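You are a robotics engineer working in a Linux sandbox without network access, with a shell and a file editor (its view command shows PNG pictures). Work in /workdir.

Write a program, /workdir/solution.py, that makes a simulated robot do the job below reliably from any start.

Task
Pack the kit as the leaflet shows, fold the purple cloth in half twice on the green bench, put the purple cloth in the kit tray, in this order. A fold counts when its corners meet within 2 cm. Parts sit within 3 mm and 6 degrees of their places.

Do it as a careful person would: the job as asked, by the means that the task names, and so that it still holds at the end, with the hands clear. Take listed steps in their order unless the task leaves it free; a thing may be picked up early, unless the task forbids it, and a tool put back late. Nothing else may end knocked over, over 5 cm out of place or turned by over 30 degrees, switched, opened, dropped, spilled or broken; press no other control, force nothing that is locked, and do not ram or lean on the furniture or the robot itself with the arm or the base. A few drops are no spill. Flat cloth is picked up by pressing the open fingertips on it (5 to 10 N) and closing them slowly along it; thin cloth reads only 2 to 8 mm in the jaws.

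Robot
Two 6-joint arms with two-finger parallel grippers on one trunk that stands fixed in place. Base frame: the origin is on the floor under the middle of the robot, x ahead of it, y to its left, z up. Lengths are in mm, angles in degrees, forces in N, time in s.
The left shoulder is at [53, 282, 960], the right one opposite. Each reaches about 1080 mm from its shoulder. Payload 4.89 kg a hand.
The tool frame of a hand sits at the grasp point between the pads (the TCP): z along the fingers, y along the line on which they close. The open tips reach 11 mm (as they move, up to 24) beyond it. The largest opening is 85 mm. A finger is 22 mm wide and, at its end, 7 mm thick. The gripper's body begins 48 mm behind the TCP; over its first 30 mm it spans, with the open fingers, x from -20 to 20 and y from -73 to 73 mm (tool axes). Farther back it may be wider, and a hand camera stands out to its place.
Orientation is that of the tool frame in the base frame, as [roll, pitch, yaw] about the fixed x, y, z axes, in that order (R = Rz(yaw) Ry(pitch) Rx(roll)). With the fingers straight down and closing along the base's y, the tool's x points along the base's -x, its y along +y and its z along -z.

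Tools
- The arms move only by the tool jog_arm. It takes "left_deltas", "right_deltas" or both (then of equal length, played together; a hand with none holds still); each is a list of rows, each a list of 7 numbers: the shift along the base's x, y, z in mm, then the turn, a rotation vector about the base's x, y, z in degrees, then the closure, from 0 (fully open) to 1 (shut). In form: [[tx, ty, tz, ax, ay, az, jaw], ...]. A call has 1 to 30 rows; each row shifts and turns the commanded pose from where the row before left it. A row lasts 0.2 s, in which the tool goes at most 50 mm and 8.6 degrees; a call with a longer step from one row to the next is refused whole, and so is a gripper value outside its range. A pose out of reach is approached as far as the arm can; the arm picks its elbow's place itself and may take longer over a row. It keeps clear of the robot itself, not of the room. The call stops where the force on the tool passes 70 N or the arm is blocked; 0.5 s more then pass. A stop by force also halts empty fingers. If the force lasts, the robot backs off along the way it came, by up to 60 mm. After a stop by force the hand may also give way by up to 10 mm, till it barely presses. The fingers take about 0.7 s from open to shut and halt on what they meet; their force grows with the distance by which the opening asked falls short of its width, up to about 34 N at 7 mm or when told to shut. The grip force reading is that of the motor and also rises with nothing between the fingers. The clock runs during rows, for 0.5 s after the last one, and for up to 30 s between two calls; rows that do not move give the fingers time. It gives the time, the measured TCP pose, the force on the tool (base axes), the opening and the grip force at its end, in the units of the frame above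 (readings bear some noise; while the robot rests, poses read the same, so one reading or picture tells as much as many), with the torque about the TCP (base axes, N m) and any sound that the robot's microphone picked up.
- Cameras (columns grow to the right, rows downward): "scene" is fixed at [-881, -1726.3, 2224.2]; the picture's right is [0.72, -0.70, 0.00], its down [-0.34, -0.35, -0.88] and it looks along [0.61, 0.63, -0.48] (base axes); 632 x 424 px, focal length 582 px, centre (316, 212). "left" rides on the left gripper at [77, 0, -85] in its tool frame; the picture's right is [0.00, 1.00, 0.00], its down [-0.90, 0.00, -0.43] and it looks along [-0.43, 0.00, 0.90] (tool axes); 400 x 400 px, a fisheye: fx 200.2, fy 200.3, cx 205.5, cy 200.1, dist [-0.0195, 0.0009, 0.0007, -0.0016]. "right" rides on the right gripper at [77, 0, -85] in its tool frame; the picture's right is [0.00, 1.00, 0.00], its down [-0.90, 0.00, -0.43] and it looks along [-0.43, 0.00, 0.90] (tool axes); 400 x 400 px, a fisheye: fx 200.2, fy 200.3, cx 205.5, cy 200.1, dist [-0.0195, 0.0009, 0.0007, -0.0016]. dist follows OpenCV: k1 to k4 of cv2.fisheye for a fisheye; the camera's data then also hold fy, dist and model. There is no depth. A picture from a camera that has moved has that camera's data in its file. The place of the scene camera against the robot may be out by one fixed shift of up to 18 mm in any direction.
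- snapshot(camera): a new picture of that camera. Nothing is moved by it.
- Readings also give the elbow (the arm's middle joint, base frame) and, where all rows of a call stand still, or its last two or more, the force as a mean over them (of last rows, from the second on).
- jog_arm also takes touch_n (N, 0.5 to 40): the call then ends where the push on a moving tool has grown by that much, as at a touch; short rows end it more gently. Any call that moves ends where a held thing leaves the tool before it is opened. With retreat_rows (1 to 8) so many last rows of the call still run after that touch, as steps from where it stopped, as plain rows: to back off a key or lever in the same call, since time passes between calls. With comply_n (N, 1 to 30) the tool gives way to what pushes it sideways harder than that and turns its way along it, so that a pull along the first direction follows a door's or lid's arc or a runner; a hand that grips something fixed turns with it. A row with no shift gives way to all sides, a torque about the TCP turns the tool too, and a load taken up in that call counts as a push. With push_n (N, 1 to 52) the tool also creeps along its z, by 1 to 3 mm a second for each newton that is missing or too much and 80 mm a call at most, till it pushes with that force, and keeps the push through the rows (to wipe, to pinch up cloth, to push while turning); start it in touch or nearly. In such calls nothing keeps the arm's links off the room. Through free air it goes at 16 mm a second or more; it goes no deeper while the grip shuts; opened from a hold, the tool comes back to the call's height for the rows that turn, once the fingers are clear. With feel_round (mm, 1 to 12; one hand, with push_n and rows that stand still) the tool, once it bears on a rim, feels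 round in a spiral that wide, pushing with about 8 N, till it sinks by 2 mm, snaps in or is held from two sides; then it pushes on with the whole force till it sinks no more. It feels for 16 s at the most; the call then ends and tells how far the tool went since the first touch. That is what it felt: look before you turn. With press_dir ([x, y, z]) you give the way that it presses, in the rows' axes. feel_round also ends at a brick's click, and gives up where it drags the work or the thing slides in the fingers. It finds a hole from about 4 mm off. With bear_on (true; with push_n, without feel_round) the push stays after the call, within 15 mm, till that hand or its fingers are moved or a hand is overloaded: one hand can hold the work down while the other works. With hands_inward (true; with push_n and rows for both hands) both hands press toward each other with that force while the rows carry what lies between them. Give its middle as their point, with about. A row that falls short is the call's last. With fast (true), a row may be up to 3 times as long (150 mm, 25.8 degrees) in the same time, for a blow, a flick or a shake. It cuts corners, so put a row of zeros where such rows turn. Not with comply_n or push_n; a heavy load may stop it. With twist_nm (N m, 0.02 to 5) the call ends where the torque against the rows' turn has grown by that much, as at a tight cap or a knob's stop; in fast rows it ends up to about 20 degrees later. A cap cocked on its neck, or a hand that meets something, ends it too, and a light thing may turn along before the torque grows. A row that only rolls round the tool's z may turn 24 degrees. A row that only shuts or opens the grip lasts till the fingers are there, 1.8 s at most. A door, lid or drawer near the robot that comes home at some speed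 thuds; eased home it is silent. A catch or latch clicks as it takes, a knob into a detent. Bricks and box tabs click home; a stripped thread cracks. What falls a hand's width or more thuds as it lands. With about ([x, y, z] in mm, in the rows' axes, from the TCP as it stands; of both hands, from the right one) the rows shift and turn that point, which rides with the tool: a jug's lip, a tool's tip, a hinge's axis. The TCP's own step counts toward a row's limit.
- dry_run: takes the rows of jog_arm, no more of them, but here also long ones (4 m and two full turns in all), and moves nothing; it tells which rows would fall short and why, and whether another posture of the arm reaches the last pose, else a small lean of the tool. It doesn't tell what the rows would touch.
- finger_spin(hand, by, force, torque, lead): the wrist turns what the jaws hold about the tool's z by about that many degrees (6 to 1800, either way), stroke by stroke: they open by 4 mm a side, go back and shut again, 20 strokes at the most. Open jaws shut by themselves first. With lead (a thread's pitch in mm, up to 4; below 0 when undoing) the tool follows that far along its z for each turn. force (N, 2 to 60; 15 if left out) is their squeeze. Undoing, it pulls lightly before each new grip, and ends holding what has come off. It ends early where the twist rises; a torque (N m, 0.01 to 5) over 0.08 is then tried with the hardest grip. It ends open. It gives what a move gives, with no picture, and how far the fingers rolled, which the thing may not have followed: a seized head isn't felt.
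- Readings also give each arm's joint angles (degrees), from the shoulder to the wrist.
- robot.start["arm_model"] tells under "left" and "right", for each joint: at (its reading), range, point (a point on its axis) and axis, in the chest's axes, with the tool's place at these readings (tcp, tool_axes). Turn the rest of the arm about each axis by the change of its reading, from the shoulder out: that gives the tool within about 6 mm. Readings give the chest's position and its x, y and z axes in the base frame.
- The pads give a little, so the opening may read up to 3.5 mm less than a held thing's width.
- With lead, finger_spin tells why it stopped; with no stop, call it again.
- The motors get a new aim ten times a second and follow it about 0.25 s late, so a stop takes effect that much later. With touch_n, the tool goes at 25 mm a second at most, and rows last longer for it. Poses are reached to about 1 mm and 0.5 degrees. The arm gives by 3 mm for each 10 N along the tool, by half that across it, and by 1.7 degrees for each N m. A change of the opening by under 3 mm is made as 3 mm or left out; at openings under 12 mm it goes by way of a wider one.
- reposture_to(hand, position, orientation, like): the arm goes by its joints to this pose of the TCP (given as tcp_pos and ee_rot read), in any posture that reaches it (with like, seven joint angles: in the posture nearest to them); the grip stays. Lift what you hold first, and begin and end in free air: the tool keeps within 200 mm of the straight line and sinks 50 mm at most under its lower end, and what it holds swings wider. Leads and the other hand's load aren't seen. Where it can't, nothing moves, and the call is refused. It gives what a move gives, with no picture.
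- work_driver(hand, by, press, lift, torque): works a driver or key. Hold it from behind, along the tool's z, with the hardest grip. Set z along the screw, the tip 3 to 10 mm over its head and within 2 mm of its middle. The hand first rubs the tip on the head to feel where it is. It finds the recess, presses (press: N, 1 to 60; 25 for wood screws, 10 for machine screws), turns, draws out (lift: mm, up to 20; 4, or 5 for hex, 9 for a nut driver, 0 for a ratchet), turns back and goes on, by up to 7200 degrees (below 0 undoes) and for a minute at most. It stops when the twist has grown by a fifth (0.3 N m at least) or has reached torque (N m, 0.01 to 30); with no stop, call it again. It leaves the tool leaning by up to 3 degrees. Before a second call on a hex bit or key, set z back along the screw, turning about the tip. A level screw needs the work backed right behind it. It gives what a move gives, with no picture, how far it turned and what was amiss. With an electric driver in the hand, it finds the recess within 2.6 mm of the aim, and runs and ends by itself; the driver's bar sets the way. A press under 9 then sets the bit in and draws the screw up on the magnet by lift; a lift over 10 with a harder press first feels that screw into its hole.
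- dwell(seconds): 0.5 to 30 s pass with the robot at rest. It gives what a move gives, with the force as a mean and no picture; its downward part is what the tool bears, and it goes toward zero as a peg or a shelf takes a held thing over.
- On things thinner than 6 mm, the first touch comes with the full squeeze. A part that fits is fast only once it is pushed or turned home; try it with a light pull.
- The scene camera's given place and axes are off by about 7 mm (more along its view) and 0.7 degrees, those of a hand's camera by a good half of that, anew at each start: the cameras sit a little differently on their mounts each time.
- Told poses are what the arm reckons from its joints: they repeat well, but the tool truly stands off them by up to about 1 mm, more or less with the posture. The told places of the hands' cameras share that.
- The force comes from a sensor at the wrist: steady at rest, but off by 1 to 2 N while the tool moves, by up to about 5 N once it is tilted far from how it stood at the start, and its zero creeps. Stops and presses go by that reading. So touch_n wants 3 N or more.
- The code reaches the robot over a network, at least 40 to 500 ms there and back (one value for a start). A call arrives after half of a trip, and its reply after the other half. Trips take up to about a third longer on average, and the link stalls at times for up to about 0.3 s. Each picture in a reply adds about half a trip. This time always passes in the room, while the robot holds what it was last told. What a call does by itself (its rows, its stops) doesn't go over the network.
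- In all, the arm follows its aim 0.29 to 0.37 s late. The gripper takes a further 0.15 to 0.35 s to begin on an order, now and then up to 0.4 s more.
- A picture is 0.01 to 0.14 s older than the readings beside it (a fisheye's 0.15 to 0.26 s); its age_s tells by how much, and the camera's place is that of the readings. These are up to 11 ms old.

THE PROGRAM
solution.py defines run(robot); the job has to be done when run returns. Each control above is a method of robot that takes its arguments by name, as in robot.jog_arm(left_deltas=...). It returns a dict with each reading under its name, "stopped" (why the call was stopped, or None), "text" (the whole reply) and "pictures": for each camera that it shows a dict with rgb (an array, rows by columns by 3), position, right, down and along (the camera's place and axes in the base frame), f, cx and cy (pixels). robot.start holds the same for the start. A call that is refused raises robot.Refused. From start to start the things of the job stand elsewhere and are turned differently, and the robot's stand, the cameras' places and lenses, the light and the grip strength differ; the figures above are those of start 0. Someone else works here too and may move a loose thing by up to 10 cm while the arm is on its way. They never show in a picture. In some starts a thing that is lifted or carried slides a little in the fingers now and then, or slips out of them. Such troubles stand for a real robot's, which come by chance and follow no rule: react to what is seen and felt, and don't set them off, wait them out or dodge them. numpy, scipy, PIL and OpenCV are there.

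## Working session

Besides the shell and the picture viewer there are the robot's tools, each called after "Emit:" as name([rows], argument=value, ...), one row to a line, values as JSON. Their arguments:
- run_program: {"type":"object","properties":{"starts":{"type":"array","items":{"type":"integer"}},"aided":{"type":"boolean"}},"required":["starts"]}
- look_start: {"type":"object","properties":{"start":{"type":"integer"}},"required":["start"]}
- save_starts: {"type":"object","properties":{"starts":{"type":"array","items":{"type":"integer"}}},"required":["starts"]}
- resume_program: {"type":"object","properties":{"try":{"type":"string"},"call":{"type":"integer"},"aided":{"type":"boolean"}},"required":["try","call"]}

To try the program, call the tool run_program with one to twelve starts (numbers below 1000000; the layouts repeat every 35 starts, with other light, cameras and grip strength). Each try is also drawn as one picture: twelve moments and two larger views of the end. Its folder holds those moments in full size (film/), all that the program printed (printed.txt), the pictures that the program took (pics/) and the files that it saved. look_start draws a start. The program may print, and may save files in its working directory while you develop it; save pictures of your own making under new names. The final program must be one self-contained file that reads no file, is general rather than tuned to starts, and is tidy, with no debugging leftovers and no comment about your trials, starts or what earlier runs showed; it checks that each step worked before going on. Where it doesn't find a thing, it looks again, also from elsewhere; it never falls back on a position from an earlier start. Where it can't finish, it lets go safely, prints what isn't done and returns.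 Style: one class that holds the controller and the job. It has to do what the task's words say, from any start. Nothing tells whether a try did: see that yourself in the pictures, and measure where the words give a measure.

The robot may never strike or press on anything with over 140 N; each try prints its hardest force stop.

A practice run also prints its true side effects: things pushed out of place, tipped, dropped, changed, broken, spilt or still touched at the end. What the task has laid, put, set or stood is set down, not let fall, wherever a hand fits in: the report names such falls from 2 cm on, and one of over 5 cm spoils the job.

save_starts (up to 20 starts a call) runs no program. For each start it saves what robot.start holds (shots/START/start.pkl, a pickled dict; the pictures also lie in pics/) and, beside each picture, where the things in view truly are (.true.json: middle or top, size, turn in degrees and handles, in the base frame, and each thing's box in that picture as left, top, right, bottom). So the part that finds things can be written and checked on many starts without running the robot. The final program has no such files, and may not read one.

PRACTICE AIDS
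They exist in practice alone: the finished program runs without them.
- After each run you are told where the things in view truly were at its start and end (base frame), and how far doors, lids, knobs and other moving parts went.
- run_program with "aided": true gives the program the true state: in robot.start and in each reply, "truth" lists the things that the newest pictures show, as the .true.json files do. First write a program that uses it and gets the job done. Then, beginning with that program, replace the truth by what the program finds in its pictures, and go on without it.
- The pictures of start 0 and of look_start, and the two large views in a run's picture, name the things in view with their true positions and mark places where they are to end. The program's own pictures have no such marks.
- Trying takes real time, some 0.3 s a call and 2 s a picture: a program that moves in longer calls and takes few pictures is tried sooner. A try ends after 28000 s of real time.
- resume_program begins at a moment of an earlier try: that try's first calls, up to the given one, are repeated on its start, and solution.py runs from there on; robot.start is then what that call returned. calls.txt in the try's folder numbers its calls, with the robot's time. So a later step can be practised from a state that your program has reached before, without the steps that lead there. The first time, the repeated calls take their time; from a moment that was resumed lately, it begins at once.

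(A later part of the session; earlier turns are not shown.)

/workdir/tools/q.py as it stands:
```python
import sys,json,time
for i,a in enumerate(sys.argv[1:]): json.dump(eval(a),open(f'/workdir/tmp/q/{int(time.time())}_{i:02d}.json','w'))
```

View /workdir/tmp/a.png

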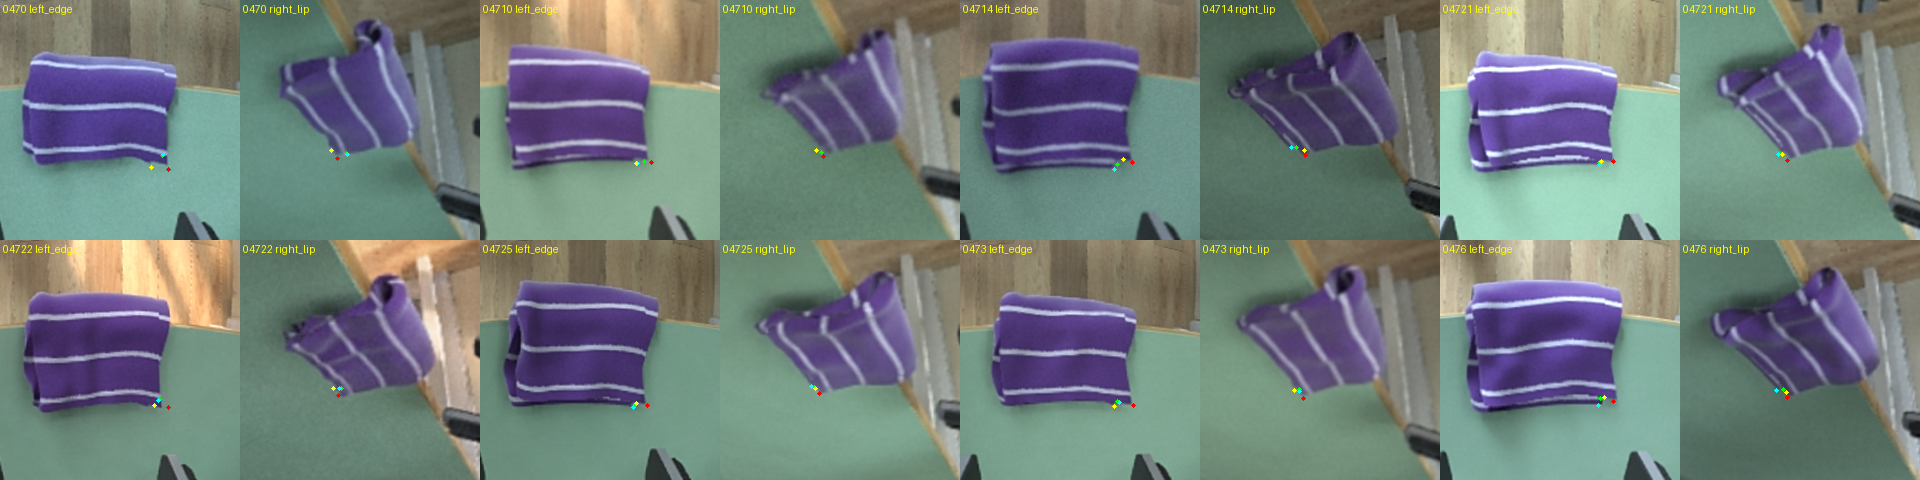

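```bash
cd /workdir; ls; cat mk.sh; wc -l src/* dev/*.py | tail -60; cat dev/m.py dev/w.py
```

```text
__pycache__
build.sh
dev
mk.sh
pics
runs
shots
solution.py
src
start0
tmp
tools
cd /workdir; cat dev/m.py dev/w.py dev/q.py dev/r.py dev/s.py dev/u.py dev/v.py dev/x.py dev/y.py dev/z.py dev/$1.py > solution.py; python -m py_compile solution.py; date
   136 src/p2_see.py
    66 src/p3_plan.py
   255 src/p4_survey.py
   125 src/p5_kit.py
     6 src/p9_run.py
    89 dev/base.py
    24 dev/c1.py
     9 dev/c10.py
     6 dev/c11.py
    11 dev/c12.py
    51 dev/c13.py
    14 dev/c14.py
    11 dev/c15.py
    16 dev/c16.py
    11 dev/c17.py
     5 dev/c18.py
     5 dev/c19.py
    27 dev/c2.py
     6 dev/c20.py
    10 dev/c21.py
     7 dev/c22.py
     4 dev/c23.py
     4 dev/c24.py
     5 dev/c25.py
     5 dev/c26.py
     5 dev/c27.py
    10 dev/c28.py
     6 dev/c29.py
    18 dev/c3.py
     6 dev/c30.py
     5 dev/c31.py
     5 dev/c32.py
     5 dev/c33.py
     3 dev/c34.py
     3 dev/c35.py
    19 dev/c36.py
    22 dev/c4.py
    29 dev/c5.py
    50 dev/c6.py
    21 dev/c7.py
    11 dev/c8.py
    50 dev/c9.py
    25 dev/cl.py
    17 dev/e1.py
    19 dev/e2.py
    63 dev/f1.py
    70 dev/m.py
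    11 dev/pn.py
   108 dev/q.py
    56 dev/r.py
    27 dev/s.py
    12 dev/s1.py
    24 dev/t.py
    18 dev/u.py
    39 dev/v.py
    20 dev/w.py
    47 dev/x.py
    37 dev/y.py
    99 dev/z.py
  2105 total
import numpy as np, pickle, time
from scipy.spatial.transform import Rotation as Rot
DOWN=np.diag([-1.,1.,-1.]); CAM=np.array([77.,0,-85.]); H=('left','right')
def rz(a): return Rot.from_euler('z',a,degrees=True).as_matrix()
def ry(a): return Rot.from_euler('y',a,degrees=True).as_matrix()
def about(v,a): return Rot.from_rotvec(np.asarray(v,float)*a,degrees=True).as_matrix()
def att(psi,tilt,roll): return rz(psi)@ry(-tilt)@rz(roll)@DOWN
def unit(v): return v/np.linalg.norm(v)
def P3(p,z): return np.array([p[0],p[1],z],float)
def ang(d): return np.degrees(np.arctan2(d[1],d[0]))
def ik(h,p,R):
    sg=1 if h=='left' else -1
    z=R[:,2]; W=np.array(p,float)-241.8*z-np.array([60,420*sg,960])
    az=np.arctan2(W[1],W[0])+sg*np.arcsin(133.7/np.hypot(W[0],W[1]))
    e=np.array([np.cos(az),np.sin(az),0]); n=np.array([-e[1],e[0],0])
    a=np.cross(z,n); a/=np.linalg.norm(a)
    W1=W-100*a
    return np.hypot(W1@e,W1[2]),-np.degrees(np.arctan2(R[:,1]@a,-R[:,0]@a))*sg,np.degrees(az)
def tcp(tip,R):
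    low=-R[:,0]*np.clip(R[2,0]/.2,-1,1)*11
    return np.array(tip,float)-R[:,2]*24-low
class B:
    def __init__(s,robot):
        s.r=robot; s.last=robot.start; s.n=0
        s.jaw={h:(0. if robot.start[h+'_finger_gap']>80 else 1. if robot.start[h+'_grip_force']>10 else 1-robot.start[h+'_finger_gap']/85) for h in H}
    def pose(s,h):
        return np.array(s.last[h+'_tcp_pos']),Rot.from_euler('xyz',s.last[h+'_ee_rot'],degrees=True).as_matrix()
    def move(s,segs,step=40,turn=8,**kw):
        hs=[h for h in H if any(h in g for g in segs)]; st={h:[*s.pose(h),s.jaw[h]] for h in hs}; rows={h:[] for h in hs}
        for seg in segs:
            n=seg.get('n',1); goal={}
            for h in hs:
                p0,R0,j0=st[h]; p,R,g=seg.get(h,(None,None,None))
                p=p0 if p is None else np.array(p,float); R=R0 if R is None else R; j=j0 if g is None else 1-g/85
                w=Rot.from_matrix(R@R0.T).as_rotvec(degrees=True)
                n=int(max(n,np.ceil(np.linalg.norm(p-p0)/step),np.ceil(np.linalg.norm(w)/turn))); goal[h]=(p,R,j,w)
            for h in hs:
                p0,R0,j0=st[h]; p,R,j,w=goal[h]
                rows[h]+=[[*map(float,(p-p0)/n),*map(float,w/n),float(j0+(j-j0)*(k+1)/n)] for k in range(n)]; st[h]=[p,R,j]
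        for i in range(0,len(rows[hs[0]]),30):
            s.last=s.r.jog_arm(**{h+'_deltas':rows[h][i:i+30] for h in hs},**kw)
            o=[k for k in s.last if 'reach' in k]
            if o: print('REACH',o)
            if s.last['stopped']: print('STOP',s.last['stopped'][:90])
            if s.last['stopped'] or o: break
        for h in hs: s.jaw[h]=st[h][2]
    def tips(s,seq,**kw): s.move([{h:(tcp(*w[h]),w[h][1],None) for h in w} for w in seq],**kw)
    def snap(s,c,tag=''):
        r=s.r.snapshot(camera=c); s.n+=1
        d=dict(r['pictures'][c]); d['tag']=tag; d['cam']=c; d['truth']=r.get('truth')
        d['read']={k:v for k,v in s.last.items() if k not in('pictures','truth','text','arm_model')}
        pickle.dump(d,open(f'v{s.n:03d}_{c}_{tag}.pkl','wb')); s.pic=d
        return r
    def truth(s,name,r=None,key='centre'):
        for t in (r or s.r.start)['truth']:
            if t['name']==name and key in t: return t
    def cloth(s,c,tag):
        t=s.truth('purple cloth',s.snap(c,tag))
        if t is None: print('no cloth'); return
        C=np.array(t['own_corners']); print('  ',tag,C.astype(int).tolist(),'top',t['top_z'],'open',t['lies_open']); return C
    def rd(b,hs,tag):
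        if tag in ('pressed','closed','eased','lift') and (tag!='pressed' or min(b.last[h+'_contact_force'][2] for h in hs)>5): return
        print(f"   {tag} t{b.last['time']:.0f}",*[f"|z {b.last[h+'_tcp_pos'][2]:.1f} g {b.last[h+'_finger_gap']} gf {b.last[h+'_grip_force']:.0f} Fz {b.last[h+'_contact_force'][2]}" for h in hs])
    def press(b,pts,A,g,f,z=745):
        b.move([{h:(tcp(P3(pts[h],z+45),A[h]),A[h],g) for h in pts},{h:(tcp(P3(pts[h],z),A[h]),A[h],None) for h in pts}])
        b.move([{**{h:(None,None,None) for h in pts},'n':10}],push_n=f,press_dir=[0,0,-1]); b.rd(pts,'pressed')
    def pinch(b,pts,A,g,f,n=6,z=745):
        b.press(pts,A,g,f,z)
        b.move([{**{h:(None,None,0) for h in pts},'n':n}],push_n=f,press_dir=[0,0,-1]); b.rd(pts,'closed')
        b.move([{**{h:(b.pose(h)[0]+[0,0,4],None,None) for h in pts},'n':3},{'n':2}]); b.rd(pts,'eased')
def lean(pts,psi,pitch=0):
    for t in range(10,50,2):
        R=ry(-pitch)@att(psi,t,-180)
        if all(ik('right',tcp(p,R),R)[0]<803 for p in pts): break
    return t
def world(b):
    C=np.array(b.truth('purple cloth')['own_corners'])[:,:2]; tr=b.truth('kit tray'); E=b.truth('green bench',key='top')['top'][0]-283
    K=np.array(tr['centre'][:2])+np.array([[145,112],[145,-112],[-145,112],[-145,-112]])@rz(tr['yaw'])[:2,:2].T
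    return C,E,K[:,1].max()
def drag(b,oh):
    h='left'; C,E,wall=world(b)
    c=C.mean(0); yaw=ang(C[0]+C[3]-C[1]-C[2])-90; c2=np.array([E+132-oh,wall+145])
    p=c+rz(yaw)[:2,:2]@[-60,0]; q=c2+[-60,0]
    b.press({h:p},{h:att(yaw,0,0)},80,7,z=737)
    b.move([{h:(P3(q,b.pose(h)[0][2]),att(0,0,0),None)}],step=12,turn=3,push_n=7,press_dir=[0,0,-1])
    b.move([{h:(P3(q,800),None,None)},{h:(P3(c2+[20,0],900),None,85)}])
    return b.cloth(h,'drag')
def layout(b):
    k=tuple(int(v) for v in b.truth('kit tray')['centre'][:2]); return LAY[k]
LAY={(782, 114): 0, (843, 102): 1, (779, 111): 2, (780, 107): 3, (783, 128): 4, (769, 120): 5, (830, 59): 6, (823, 48): 7, (781, 61): 8, (763, 101): 9, (791, 38): 10, (838, 61): 11, (835, 112): 12, (783, 112): 13, (772, 44): 14, (786, 93): 15, (771, 57): 16, (786, 123): 17, (831, 72): 18, (794, 153): 19, (825, 70): 20, (772, 56): 21, (789, 42): 22, (814, 53): 23, (782, 113): 24, (821, 39): 25, (792, 72): 26, (783, 138): 27, (817, 42): 28, (770, 111): 29, (789, 61): 30, (815, 64): 31, (780, 91): 32, (829, 66): 33, (780, 122): 34}
```

```bash
cd /workdir; cat dev/q.py dev/z.py dev/c35.py
```

```text
def corners(b,c,tag):
    t=b.truth('purple cloth',b.snap(c,tag)); b.t=t
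    return None if t is None else np.array(t['own_corners'])
def I(v): return np.round(v).astype(int).tolist()
def drag(b,oh):
    h='left'; C,E,wall=world(b)
    c=C.mean(0); yaw=ang(C[0]+C[3]-C[1]-C[2])-90; c2=np.array([E+132-oh,wall+145])
    p=c+rz(yaw)[:2,:2]@[-60,0]; q=c2+[-60,0]
    b.press({h:p},{h:att(yaw,0,0)},80,7,z=737)
    b.move([{h:(P3(q,b.pose(h)[0][2]),att(0,0,0),None)}],step=12,turn=3,push_n=7,press_dir=[0,0,-1])
    b.move([{h:(P3(q,800),None,None)},{h:(P3(c2+[20,0],900),None,85)}])
    return corners(b,h,'drag')
def grab1(b,g=32,s=14,dx=(4,4)):
    _,E,wall=world(b); C=drag(b,-4)[:,:2]; d=unit(C[0]+C[3]-C[1]-C[2]); psi=ang(d); n=np.array([d[1],-d[0]])
    pts={'left':(C[0]+C[3])/2-d*(s+2)+n*dx[0],'right':(C[1]+C[2])/2+d*(s-2)+n*dx[1]}
    t=lean([P3(pts['right']+n*30,740)],psi)
    A={'left':att(psi-180,8,0),'right':att(psi,t,-180)}
    b.move([{'right':([620,-150,1000],att(0,0,-60),None),'left':([700,480,920],att(-45,0,0),None)},{'right':([620,50,960],att(60,t,-160),None)},{h:(tcp(P3(pts[h],800),A[h]),A[h],None) for h in H}])
    b.pinch(pts,A,g,8,n=6 if g<50 else 12,z=745 if g<50 else 739)
    def w(x,z,l,y=0): return {h:(P3(pts[h]+n*(30+x)+d*y,z),about(P3(d,0),-l)@A[h]) for h in H}
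    b.tips([w(-30,760,0)],step=15); D=corners(b,'left','bite')[:,:2]
    e=[(D[i]-pts[h])@n for i,h in enumerate(('left','right','right','left'))]
    print('lean',t,'bite',I([-e[0]-e[3],-e[1]-e[2]]),I(e),[b.last[h+'_finger_gap'] for h in H])
    return w,n,d
def pr1(b,tag):
    C=corners(b,'left',tag); print('  ',tag,I(C[0]-C[3]),I(C[1]-C[2]),*([I(C[:,2])] if 'hang' in tag else []))
    return C
def spread(C):
    D=np.linalg.norm(C[:,None]-C,axis=-1); return int(round(D.max()))
def pr2(b,tag):
    C=corners(b,'left',tag); M=C-C.mean(0); print('  ',tag,spread(C),'x',I(M[:,0]),'y',I(M[:,1]),'z',I(C[:,2]-741),b.t['lies_open'])
    return C
def fold1(b,**kw):
    w,n,d=grab1(b,**kw); _,E,wall=world(b)
    b.tips([w(-20,800,8),w(10,885,20)],step=15)
    b.tips([w(10,858,20),w(-50,836,30),w(-115,772,45),w(-135,750,45)],step=12)
    b.move([{**{h:(None,None,16) for h in H},'n':2}])
    b.move([{h:(b.pose(h)[0]+P3(-n*25,6),None,None) for h in H},{h:(b.pose(h)[0]+P3(-n*40,60),None,None) for h in H}],step=15)
    b.move([{'left':(P3([E+110,wall+145],890),att(0,0,0),85),'right':([600,-50,950],att(60,20,-180),None)}])
    return pr1(b,'f1')
def grab2(b,C,g=44,f=9,bias=0,inn=50,rows=6):
    h='left'; C=C[:,:2]; d=unit(C[0]+C[3]-C[1]-C[2]); n=np.array([d[1],-d[0]]); A=att(ang(n),0,0)
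    p=C.mean(0)-n*inn+d*bias
    b.pinch({h:p},{h:A},g,f,n=rows,z=746 if g<62 else 741); b.tips([{h:(P3(p,760),A)}],step=15); D=corners(b,h,'bite2')[:,:2]; e=(D-p)@d
    print('   g,f,bias,inn',g,f,bias,inn,'bite2 N,F',I([e[0]+e[1],e[3]+e[2]]),I(e),b.last[h+'_finger_gap'])
    def w(x,z,l): return {h:(P3(p+n*25+d*x,z),about(P3(n,0),-l)@A)}
    return w,p,n,d,A
def fold2(b,C,g=85,f=9,bias=0,inn=40):
    h='left'; w,p,n,d,A=grab2(b,C,g,f,bias,inn,rows=12)
    u=(g-44)/2
    b.tips([w(0,830,0),w(80,885-u,-10)],step=15)
    b.tips([w(80,852-u,-10),w(20,826-u,-25),w(-35+u,770,-45),w(-52+u,753,-45)],step=10)
    b.move([{h:(None,None,20),'n':2}]); q=b.pose(h)[0]
    b.move([{h:(q+P3(-d*(25+u),8+u*.5),None,None)},{h:(q+P3(-d*(35+u),60),None,None)}],step=15)
    b.move([{h:(P3(p+n*30,880),A,85)}]); return pr2(b,'f2')
def carry(b,C,g,dy,dx,f=9):
    h='left'; K=np.array(b.t['corners'])[:,:2]; k=C[:,:2].mean(0); A=att(0,0,0)
    ys=np.sort(K[:,1]); xs=np.sort(K[:,0]); y0=ys[:2].mean(); xc=xs.mean(); p=np.array([k[0]-dx,y0+dy]); L=k[1]-p[1]
    b.pinch({h:p},{h:A},g,f,n=10,z=748); print('   carry',g,dy,dx,'size',I([xs[2:].mean()-xs[:2].mean(),k[1]-y0]),'gap',b.last[h+'_finger_gap']); pr2(b,'got')
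    t=b.truth('kit tray',b.snap('scene','s'),key='top'); yaw=(t['yaw']+180)%180-90; c=np.array(t['top'][:2]); u=L-g/2
    b.tips([{h:(P3(p+[0,30],800),A)},{h:(P3(p+[0,60],800+u+15),A)}],step=12); pr2(b,'hang3')
    A=att(yaw,0,0); d=A[:2,1]; n=np.array([d[1],-d[0]]); q=c+n*(p[0]-xc)
    b.tips([{h:(P3(q+d*x,z),A)} for x,z in ((60,815+u),(70,765+u),(70,748+u),(25,728+u),(62-u,757))],step=10); pr2(b,'laid3')
    b.move([{h:(None,None,24),'n':3}]); q=b.pose(h)[0]
    b.move([{h:(q+P3(-d*18,12),None,None)},{h:(q+P3(-d*22,50),None,None)}],step=10)
    b.move([{h:(P3(c+n*30,880),None,85)}]); pr2(b,'f3'); print('   in tray',I((np.array(b.t['centre'][:2])-c)),b.t['top_z'])
def lay2(b,w,n,hang,x0,run,rel=16):
    u=116-hang
    b.tips([w(-20,min(800,741+hang*.6),8),w(x0,741+hang+25,20)],step=15)
    x=x0-run; r=hang-28-12
    b.tips([w(x0,741+hang+10,20),w(x,741+hang-28,32),w(x-r+12,772,45),w(x-r-8,752,45)],step=10)
    b.move([{**{h:(None,None,rel) for h in H},'n':2}])
    b.move([{h:(b.pose(h)[0]+P3(-n*(25+u*.7),6+u*.5),None,None) for h in H},{h:(b.pose(h)[0]+P3(-n*(40+u*.7),60),None,None) for h in H}],step=15)
def park(b,xy):
    b.move([{'left':(P3(xy,890),att(0,0,0),85),'right':([600,-50,950],att(60,20,-180),None)}])
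def spin(b,C,sg):
    h='left'; _,E,wall=world(b); C=C[:,:2]; d=unit(C[0]+C[3]-C[1]-C[2]); n=np.array([d[1],-d[0]]); p=C.mean(0)-n*58
    a0=0 if sg<0 else -90
    b.press({h:p},{h:att(a0+ang(n),0,0)},80,7,z=739); z=b.pose(h)[0][2]
    b.move([{h:([E+135,wall+160,z],att(a0+sg*24,0,0),None)},{h:([E+135,wall+140,z],att(a0+sg*70,0,0),None)},{h:([E+135,wall+82,z],att(a0+sg*90,0,0),None)}],step=12,turn=4,push_n=7,press_dir=[0,0,-1])
    b.move([{h:([E+135,wall+82,800],None,None)},{h:([E+150,wall+82,890],att(0,0,0),85)}])
    return pr1(b,'spun')
def fold2h(b,C,sg,g,bias,s=18,ll=20):
    _,E,wall=world(b); C=C[:,:2]; n=unit(C[0]+C[3]-C[1]-C[2])*-sg; d=np.array([-n[1],n[0]]); psi=ang(d); m=C.mean(0)+n*bias*-sg
    pts={'left':m+d*98,'right':m+d*s} if sg<0 else {'left':m-d*s,'right':m-d*98}
    t=max(20,lean([P3(pts['right']+n*45,740)],psi))
    A={'left':att(psi-180,ll,0),'right':att(psi,t,-180)}
    b.move([{'left':(P3(pts['left']+d*80,900),att(-60,10,0),None)},{h:(tcp(P3(pts[h],820),A[h]),A[h],None) for h in H}])
    b.pinch(pts,A,g,9,n=12,z=741)
    def w(x,z,l,y=0): return {h:(P3(pts[h]+n*(30+x)+d*y,z),about(P3(d,0),-l)@A[h]) for h in H}
    b.tips([w(-30,760,0)],step=15); D=corners(b,'left','bite2')[:,:2]; e=(D-m)@n*-sg-bias
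    print('   sg,g,bias,s,lean',sg,g,bias,s,t,'bite2',I([e[0]+e[1],e[3]+e[2]]),I(e),[b.last[h+'_finger_gap'] for h in H])
    lay2(b,w,n,133-g/2,15,85,20); park(b,[E+120,m[1]-sg*60]); return pr2(b,'f2')
def carry2(b,C,sg,g,way,a=14,s=22,f=9):
    h='left'; k=C[:,:2].mean(0); K=np.array(b.t['corners'])[:,:2]; mid=K.mean(0)
    ix,iy=np.array([-1.,0]),np.array([0,-sg*1.]); v,o=(iy,ix) if way=='y' else (ix,iy); a0=0 if way=='y' else -90
    p=k+v*(a+g/2+3)+o*s; A=att(a0,0,0)
    b.pinch({h:p},{h:A},g,f,n=12,z=745); print('   carry',g,way,a,s,'size',I(np.ptp(K,axis=0)),'gap',b.last[h+'_finger_gap']); pr2(b,'got')
    t=b.truth('kit tray',b.snap('scene','s'),key='top'); yaw=(t['yaw']+180)%180-90; c=np.array(t['top'][:2]); R=rz(yaw)[:2,:2]
    b.tips([{h:(P3(p,800),A)},{h:(P3(p,880),A)}],step=12); pr2(b,'hang3')
    A=att(a0+yaw,0,0); q=c+R@(p-mid); v=R@v; o=R@o; z=(1 if way=='y' else .3)
    b.tips([{h:(P3(q+v*x*z+o*y,zz),A)} for x,y,zz in ((40,12,880),(40,12,820),(15,5,780),(0,0,754))],step=10); pr2(b,'laid3')
    b.move([{h:(None,None,None),'n':5}],push_n=5,press_dir=[0,0,-1])
    b.move([{h:(None,None,g),'n':14}],push_n=5,press_dir=[0,0,-1]); q=b.pose(h)[0]
    b.move([{h:(q+[0,0,40],None,None)},{h:(P3(c+[30,0],880),att(0,0,0),85)}],step=20); pr2(b,'f3'); print('   in tray',I((np.array(b.t['centre'][:2])-c)),b.t['top_z'])
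def fold1b(b,g,dx):
    w,n,d=grab1(b,g=g,dx=dx); _,E,wall=world(b)
    lay2(b,w,n,132-g/2,10,65,16); park(b,[E+110,wall+145]); return pr1(b,'f1')
import os,json
def variant():
    for f in sorted(os.listdir('/workdir/tmp/q')):
        try: os.rename('/workdir/tmp/q/'+f,'/workdir/tmp/qd/'+f)
        except OSError as e: print(e); continue
        return json.load(open('/workdir/tmp/qd/'+f))
def prd(b,tag,D):
    C=corners(b,'left',tag); M=C-C.mean(0); T=np.array([-D[1],D[0]]); z=I(C[:,2]-741)
    print('  ',tag,spread(C),'D',I(M[:,:2]@D),'T',I(M[:,:2]@T),*(['z',z] if max(z)>5 or min(z)<-2 else []),b.t['lies_open']); return C
def straddle(b,C,s,g=85,f=8,lean=0,rel='press',n=12):
    mid=np.array(b.t['centre'][:2]); k=C[:,:2].mean(0); D=unit(k-mid); p=k-D*s; A=att(ang(D),0,0); print('   straddle',s,g,f,lean,rel); prd(b,'was',D)
    b.pinch({L:p},{L:A},g,f,n=n,z=746); print('   gap',b.last['left_finger_gap'],end=''); prd(b,'got',D); b.snap('right','got')
    Lh=184-s; A2=att(ang(D),-lean,0)
    b.tips([{L:(P3(p-D*15,790),A)},{L:(P3(p-D*Lh*.8,765+Lh),A2)}],step=12); C=prd(b,'hang',D); b.snap('right','hang')
    b.tips([{L:(P3(p-D*Lh*.8,745+Lh-15),A2)},{L:(P3(p-D*Lh*.45,745+Lh*.62),A2)},{L:(P3(p-D*5,775),A)},{L:(P3(p+D*10,752),A)}],step=10); b.snap('right','down')
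    if rel=='press':
        b.move([{L:(None,None,None),'n':5}],push_n=4,press_dir=[0,0,-1]); b.move([{L:(None,None,g),'n':10}],push_n=4,press_dir=[0,0,-1])
    else: b.move([{L:(None,None,50),'n':6}])
    q=b.pose(L)[0]; b.move([{L:(q+[0,0,45],None,None)},{L:(P3(mid+[30,0],880),att(0,0,0),85)}],step=20); return prd(b,'f3',D)
def gen(b,C,u,v,th,g,f=8,rel='press',drag=10):
    """u,v: inward from the four-corner point along x and y; th: closing direction, 0 = along x, 90 = along y, 45 = along the diagonal"""
    mid=np.array(b.t['centre'][:2]); K=np.array(b.t['corners'])[:,:2]; k=C[:,:2].mean(0); D=unit(k-mid)
    ex=rz(45)[:2,:2]@D; ey=rz(-45)[:2,:2]@D
    p=k-ex*u-ey*v; c=ex*np.cos(np.radians(th))+ey*np.sin(np.radians(th)); a=(ang(c)-90+135)%180-135; A=att(a,0,0); print('  GEN',u,v,th,g,f,rel,drag,end=''); 
    b.pinch({L:p},{L:A},g,f,n=max(6,g//7),z=748); print(' gap',b.last['left_finger_gap']); prd(b,'got',D); b.snap('right','got')
    r=np.linalg.norm(mid-p); W=unit(mid-p+1e-3)*min(1,r/30); Lh=r+80
    b.tips([{L:(P3(p+W*15,790),A)},{L:(P3(p+W*Lh*.8,765+Lh),A)}],step=12); C=prd(b,'hang',D); b.snap('right','hang')
    b.tips([{L:(P3(p+W*Lh*.8,745+Lh-15),A)},{L:(P3(p+W*Lh*.45,745+Lh*.62),A)},{L:(P3(p+W*5,775),A)},{L:(P3(p-W*drag,754),A)}],step=10); b.snap('right','down')
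    if rel=='press':
        b.move([{L:(None,None,None),'n':5}],push_n=5,press_dir=[0,0,-1]); b.move([{L:(None,None,g),'n':10}],push_n=5,press_dir=[0,0,-1])
    else: b.move([{L:(None,None,40),'n':6}])
    q=b.pose(L)[0]; b.move([{L:(q+[0,0,45],None,None)},{L:(P3(mid+[30,0],880),att(0,0,0),85)}],step=20); return prd(b,'f3',D)
def spy(b):
    m=b.t['centre']; b.move([{'right':([m[0]-190,m[1]-200,860],att(50,65,0),None)}])
def gen(b,C,u,v,th,g,f=8,rel=30,over=15,hz=35,zl=8):
    mid=np.array(b.t['centre'][:2]); k=C[:,:2].mean(0); D=unit(k-mid)
    ex=rz(45)[:2,:2]@D; ey=rz(-45)[:2,:2]@D
    p=k-ex*u-ey*v; c=ex*np.cos(np.radians(th))+ey*np.sin(np.radians(th)); a=(ang(c)-90+135)%180-135; A=att(a,0,0); print('  GEN',u,v,th,g,f,rel,over,hz,zl,end=''); 
    b.pinch({L:p},{L:A},g,f,n=max(6,g//7),z=748); print(' gap',b.last['left_finger_gap'],end=''); print(' got',spread(corners(b,L,'got')),end='')
    r=np.linalg.norm(mid-p); W=unit(mid-p+1e-3); Lh=r+80
    b.tips([{L:(P3(p+W*15,790),A)},{L:(P3(p+W*Lh*.6,765+Lh),A)}],step=12); C=prd(b,'hang',D); b.snap('right','hang')
    if u>90: seq=[(Lh*.9,Lh+10),(Lh*.6,Lh-40),(Lh*.2,Lh*.45),(-15,25),(-over,zl)]; o=-W
    else: seq=[(Lh*.6,Lh-35),(Lh*.3,Lh*.55),(-over,hz),(0,zl)]
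    b.tips([{L:(P3(p+W*x,741+z),A)} for x,z in seq],step=10); b.snap('right','down'); prd(b,'down',D)
    if rel=='press':
        b.move([{L:(None,None,None),'n':5}],push_n=3,press_dir=[0,0,-1]); b.move([{L:(None,None,g),'n':10}],push_n=3,press_dir=[0,0,-1])
    else: b.move([{L:(None,None,rel),'n':6}])
    q=b.pose(L)[0]; b.move([{L:(q+[0,0,45],None,None)},{L:(P3(mid+[30,0],880),att(0,0,0),85)}],step=20); return prd(b,'f3',D)
def fold2s(b,C,oh=65,bite=26,sq=12,wd=(10,24,6),short=14,gs=(48,66),dy=22):
    E,wall=edge(b); zr=45 if side_y(b)-40-wall<90 else 20
    C=over(b,C,oh); k=(C[0]+C[3])/2; zt=min(k[2]+11,688); ys,C=side(b,k[1],k[1]-132,zt,bite,gs=gs)
    flip(b,C,ys,zt,[1,2],zr,sq,wd,short,lambda C:dict.fromkeys(H,(C[1:3,0].mean()-short,C[1:3,1].mean()-dy-ys['left']))); return prc(b,'f2',X,Y)
import builtins
def quiet(f,*a,**k):
    global print
    print=lambda *a,**k:builtins.print(*a,**k) if any('STOP' in str(x) or 'REACH' in str(x) for x in a) else None
    try: return f(*a,**k)
    finally: print=builtins.print
def fold2m(b,C,oh=65,bite=26,sq=12,wd=(10,24,6),short=14,gs=(66,48),dy=22,zr=None):
    E,wall=edge(b); zr=zr or (45 if side_y(b)-40-wall<90 else 16)
    p=C[:,:2].mean(0); d=unit((C[0]+C[3]-C[1]-C[2])[:2]); n=np.array([d[1],-d[0]]); m=p-n*62; yc=side_y(b)
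    slide(b,m,ang(n),[[E+135,wall+160],[E+135,wall+150],[E+135,yc]],-90,g=80); C=corners(b,L,'spun')
    far,near=(C[0]+C[3])[:2]/2,(C[1]+C[2])[:2]/2; n=unit(far-near); d=np.array([-n[1],n[0]]); m=near+n*(oh+25)+d*66
    slide(b,m,ang(n),[E+25,yc],0,g=80); C=corners(b,L,'over')
    k=(C[1]+C[2])/2; zt=min(k[2]+11,688); ys,C=side(b,k[1]+132,k[1],zt,bite,gs=gs)
    flip(b,C,ys,zt,[0,3],zr,sq,wd,short,lambda C:dict.fromkeys(H,(C[[0,3],0].mean()-short,C[[0,3],1].mean()+dy-ys['right']))); return corners(b,L,'f2')
def totray(b,C,s=20,g=70,f=8,rel=30,zl=6,over=5):
    mid=np.array(b.t['centre'][:2]); k=C[:,:2].mean(0); D=unit(k-mid); p=k-D*s; A=att(ang(D),0,0); print('  TRAY',s,g,f,rel,zl,over,end='')
    b.pinch({L:p},{L:A},g,f,n=max(6,g//7),z=748); print(' gap',b.last['left_finger_gap'],end='')
    b.tips([{L:(P3(p-D*15,790),A)},{L:(P3(p-D*90,920),A)},{L:(P3(p-D*90,990),A)}],step=14); prd(b,'hang',D)
    t=b.truth('kit tray',b.snap('scene','s'),key='top'); yaw=(t['yaw']+180)%180-90; c=np.array(t['top'][:2]); R=rz(yaw)[:2,:2]
    D=R@unit(np.sign(D)); A=att(ang(D),0,0); q=c+R@[-3,-15*np.sign(D[1])]+D*(92-s)
    b.move([{'right':([600,-250,950],None,None)}])
    b.tips([{L:(P3(q-D*95,990),A)}],step=25)
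    b.tips([{L:(P3(q-D*x,746+z),A)} for x,z in ((95,160),(92,119),(46,85),(-over,25),(0,zl))],step=10); prd(b,'down',D)
    b.move([{L:(None,None,rel),'n':6}])
    q=b.pose(L)[0]; b.move([{L:(q+[0,0,60],None,None)},{L:(P3(c+[30,0],890),att(0,0,0),85)}],step=20); C=prd(b,'f3',D); K=(np.array(b.t['corners'])[:,:2]-c)@R
    print('   in tray',I((np.array(b.t['centre'][:2])-c)@R),I((C[:,:2].mean(0)-c)@R),'x',I([K[:,0].min(),K[:,0].max()]),b.t['top_z'])
def lip(b,C,oh=28,s=60,way=1,drag=28,T=78,g=64,lean=22):
    E,wall=edge(b); K=np.array(b.t['corners'])[:,:2]; x0=np.sort(K[:,0])[:2].mean(); k=C[:,:2].mean(0); print('  LIP',oh,s,way,drag,T,g,'len',I(k[0]-x0),end='')
    m=np.array([x0+72,k[1]-66]); slide(b,m,0,m+[E-oh-x0,0],0,g=76); C=corners(b,L,'edge'); y=C[:,1].mean()-s; print(' edge',spread(C),I(C[:,0].mean()-E),end='')
    b.move([{'right':([560,-50,950],att(60,20,-90),None)},{'right':([E-60,y-200,830],att(70,65,-180),None)}])
    R=att(0,T,90)
    def w(x,z,gap): return {L:(np.array([E+x,y,z])-R[:,2]*24,R,gap)}
    b.move([{L:([E-20,y,860],att(0,20,60),g)},{L:([E-90,y,790],R,None)},w(-45,742,g)],step=30)
    b.move([w(-3,742,g)],step=10); b.r.dwell(seconds=.5); b.snap('right','lip'); b.snap(L,'lip')
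    b.move([{**w(-3,742,0),'n':8},{'n':3}]); print(' gap',b.last['left_finger_gap'],I(b.last['left_contact_force']),end=''); b.snap('right','got'); print(' got',spread(corners(b,L,'got')))
    b.move([tip([E+8,y,775],att(0,55,90)),tip([E+55,y,835],att(0,20,90)),tip([E+90,y,880],att(0,0,90)),tip([E+90,y,935],att(0,0,90))],step=14); b.r.dwell(seconds=1); b.snap('right','hang3')
    C=corners(b,L,'hang3'); M=C-C.mean(0); print('   hang',spread(C),'x',I(M[:,0]),'y',I(M[:,1]),'z',I(M[:,2]),'at',I(C.mean(0)-[E+90,y,935]))
    b.move([{'right':([560,-200,950],att(60,20,-180),85)}])
    t=b.truth('kit tray',b.snap('scene','s'),key='top'); yaw=(t['yaw']+180)%180-90; c=np.array(t['top'][:2]); R=rz(yaw)[:2,:2]; Lh=132-oh+3
    def w(u,z,l): return tip(P3(c+R@[s-64,way*(u+53)],745+z),att(yaw-90*way,l,90*way))
    u=-Lh-drag
    b.move([w(u,190,5)],step=25); b.r.dwell(seconds=1)
    b.move([w(u,Lh+4,10),w(u+58,Lh-20,15),w(-20,32,lean),w(0,10,lean)],step=11); prc(b,'laid3',X,Y)
    b.move([{L:(None,None,24),'n':3}]); q=b.pose(L)[0]
    b.move([{L:(q+P3(R@[0,14*way],25),None,None)},{L:(q+P3(R@[0,18*way],60),None,None)}],step=8)
    b.move([{L:(P3(c+[30,0],890),att(0,0,0),85)}]); C=prc(b,'f3',X,Y); K=(np.array(b.t['corners'])[:,:2]-c)@R
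    print('   in tray',I((np.array(b.t['centre'][:2])-c)@R),I((C[:,:2].mean(0)-c)@R),'x',I([K[:,0].min(),K[:,0].max()]),b.t['top_z'])
def run(robot):
    b=B(robot); V2,V3=variant(); print(V2,end=' '); C=quiet(fold1,b,dx=(6,-1.5)); print('f1',I((C[0]-C[3])[:2]),I((C[1]-C[2])[:2]),end=''); C=quiet(fold2s,b,C,**V2); prc(b,'f2',X,Y)
    if spread(C)<40: lip(b,C,*V3)
```

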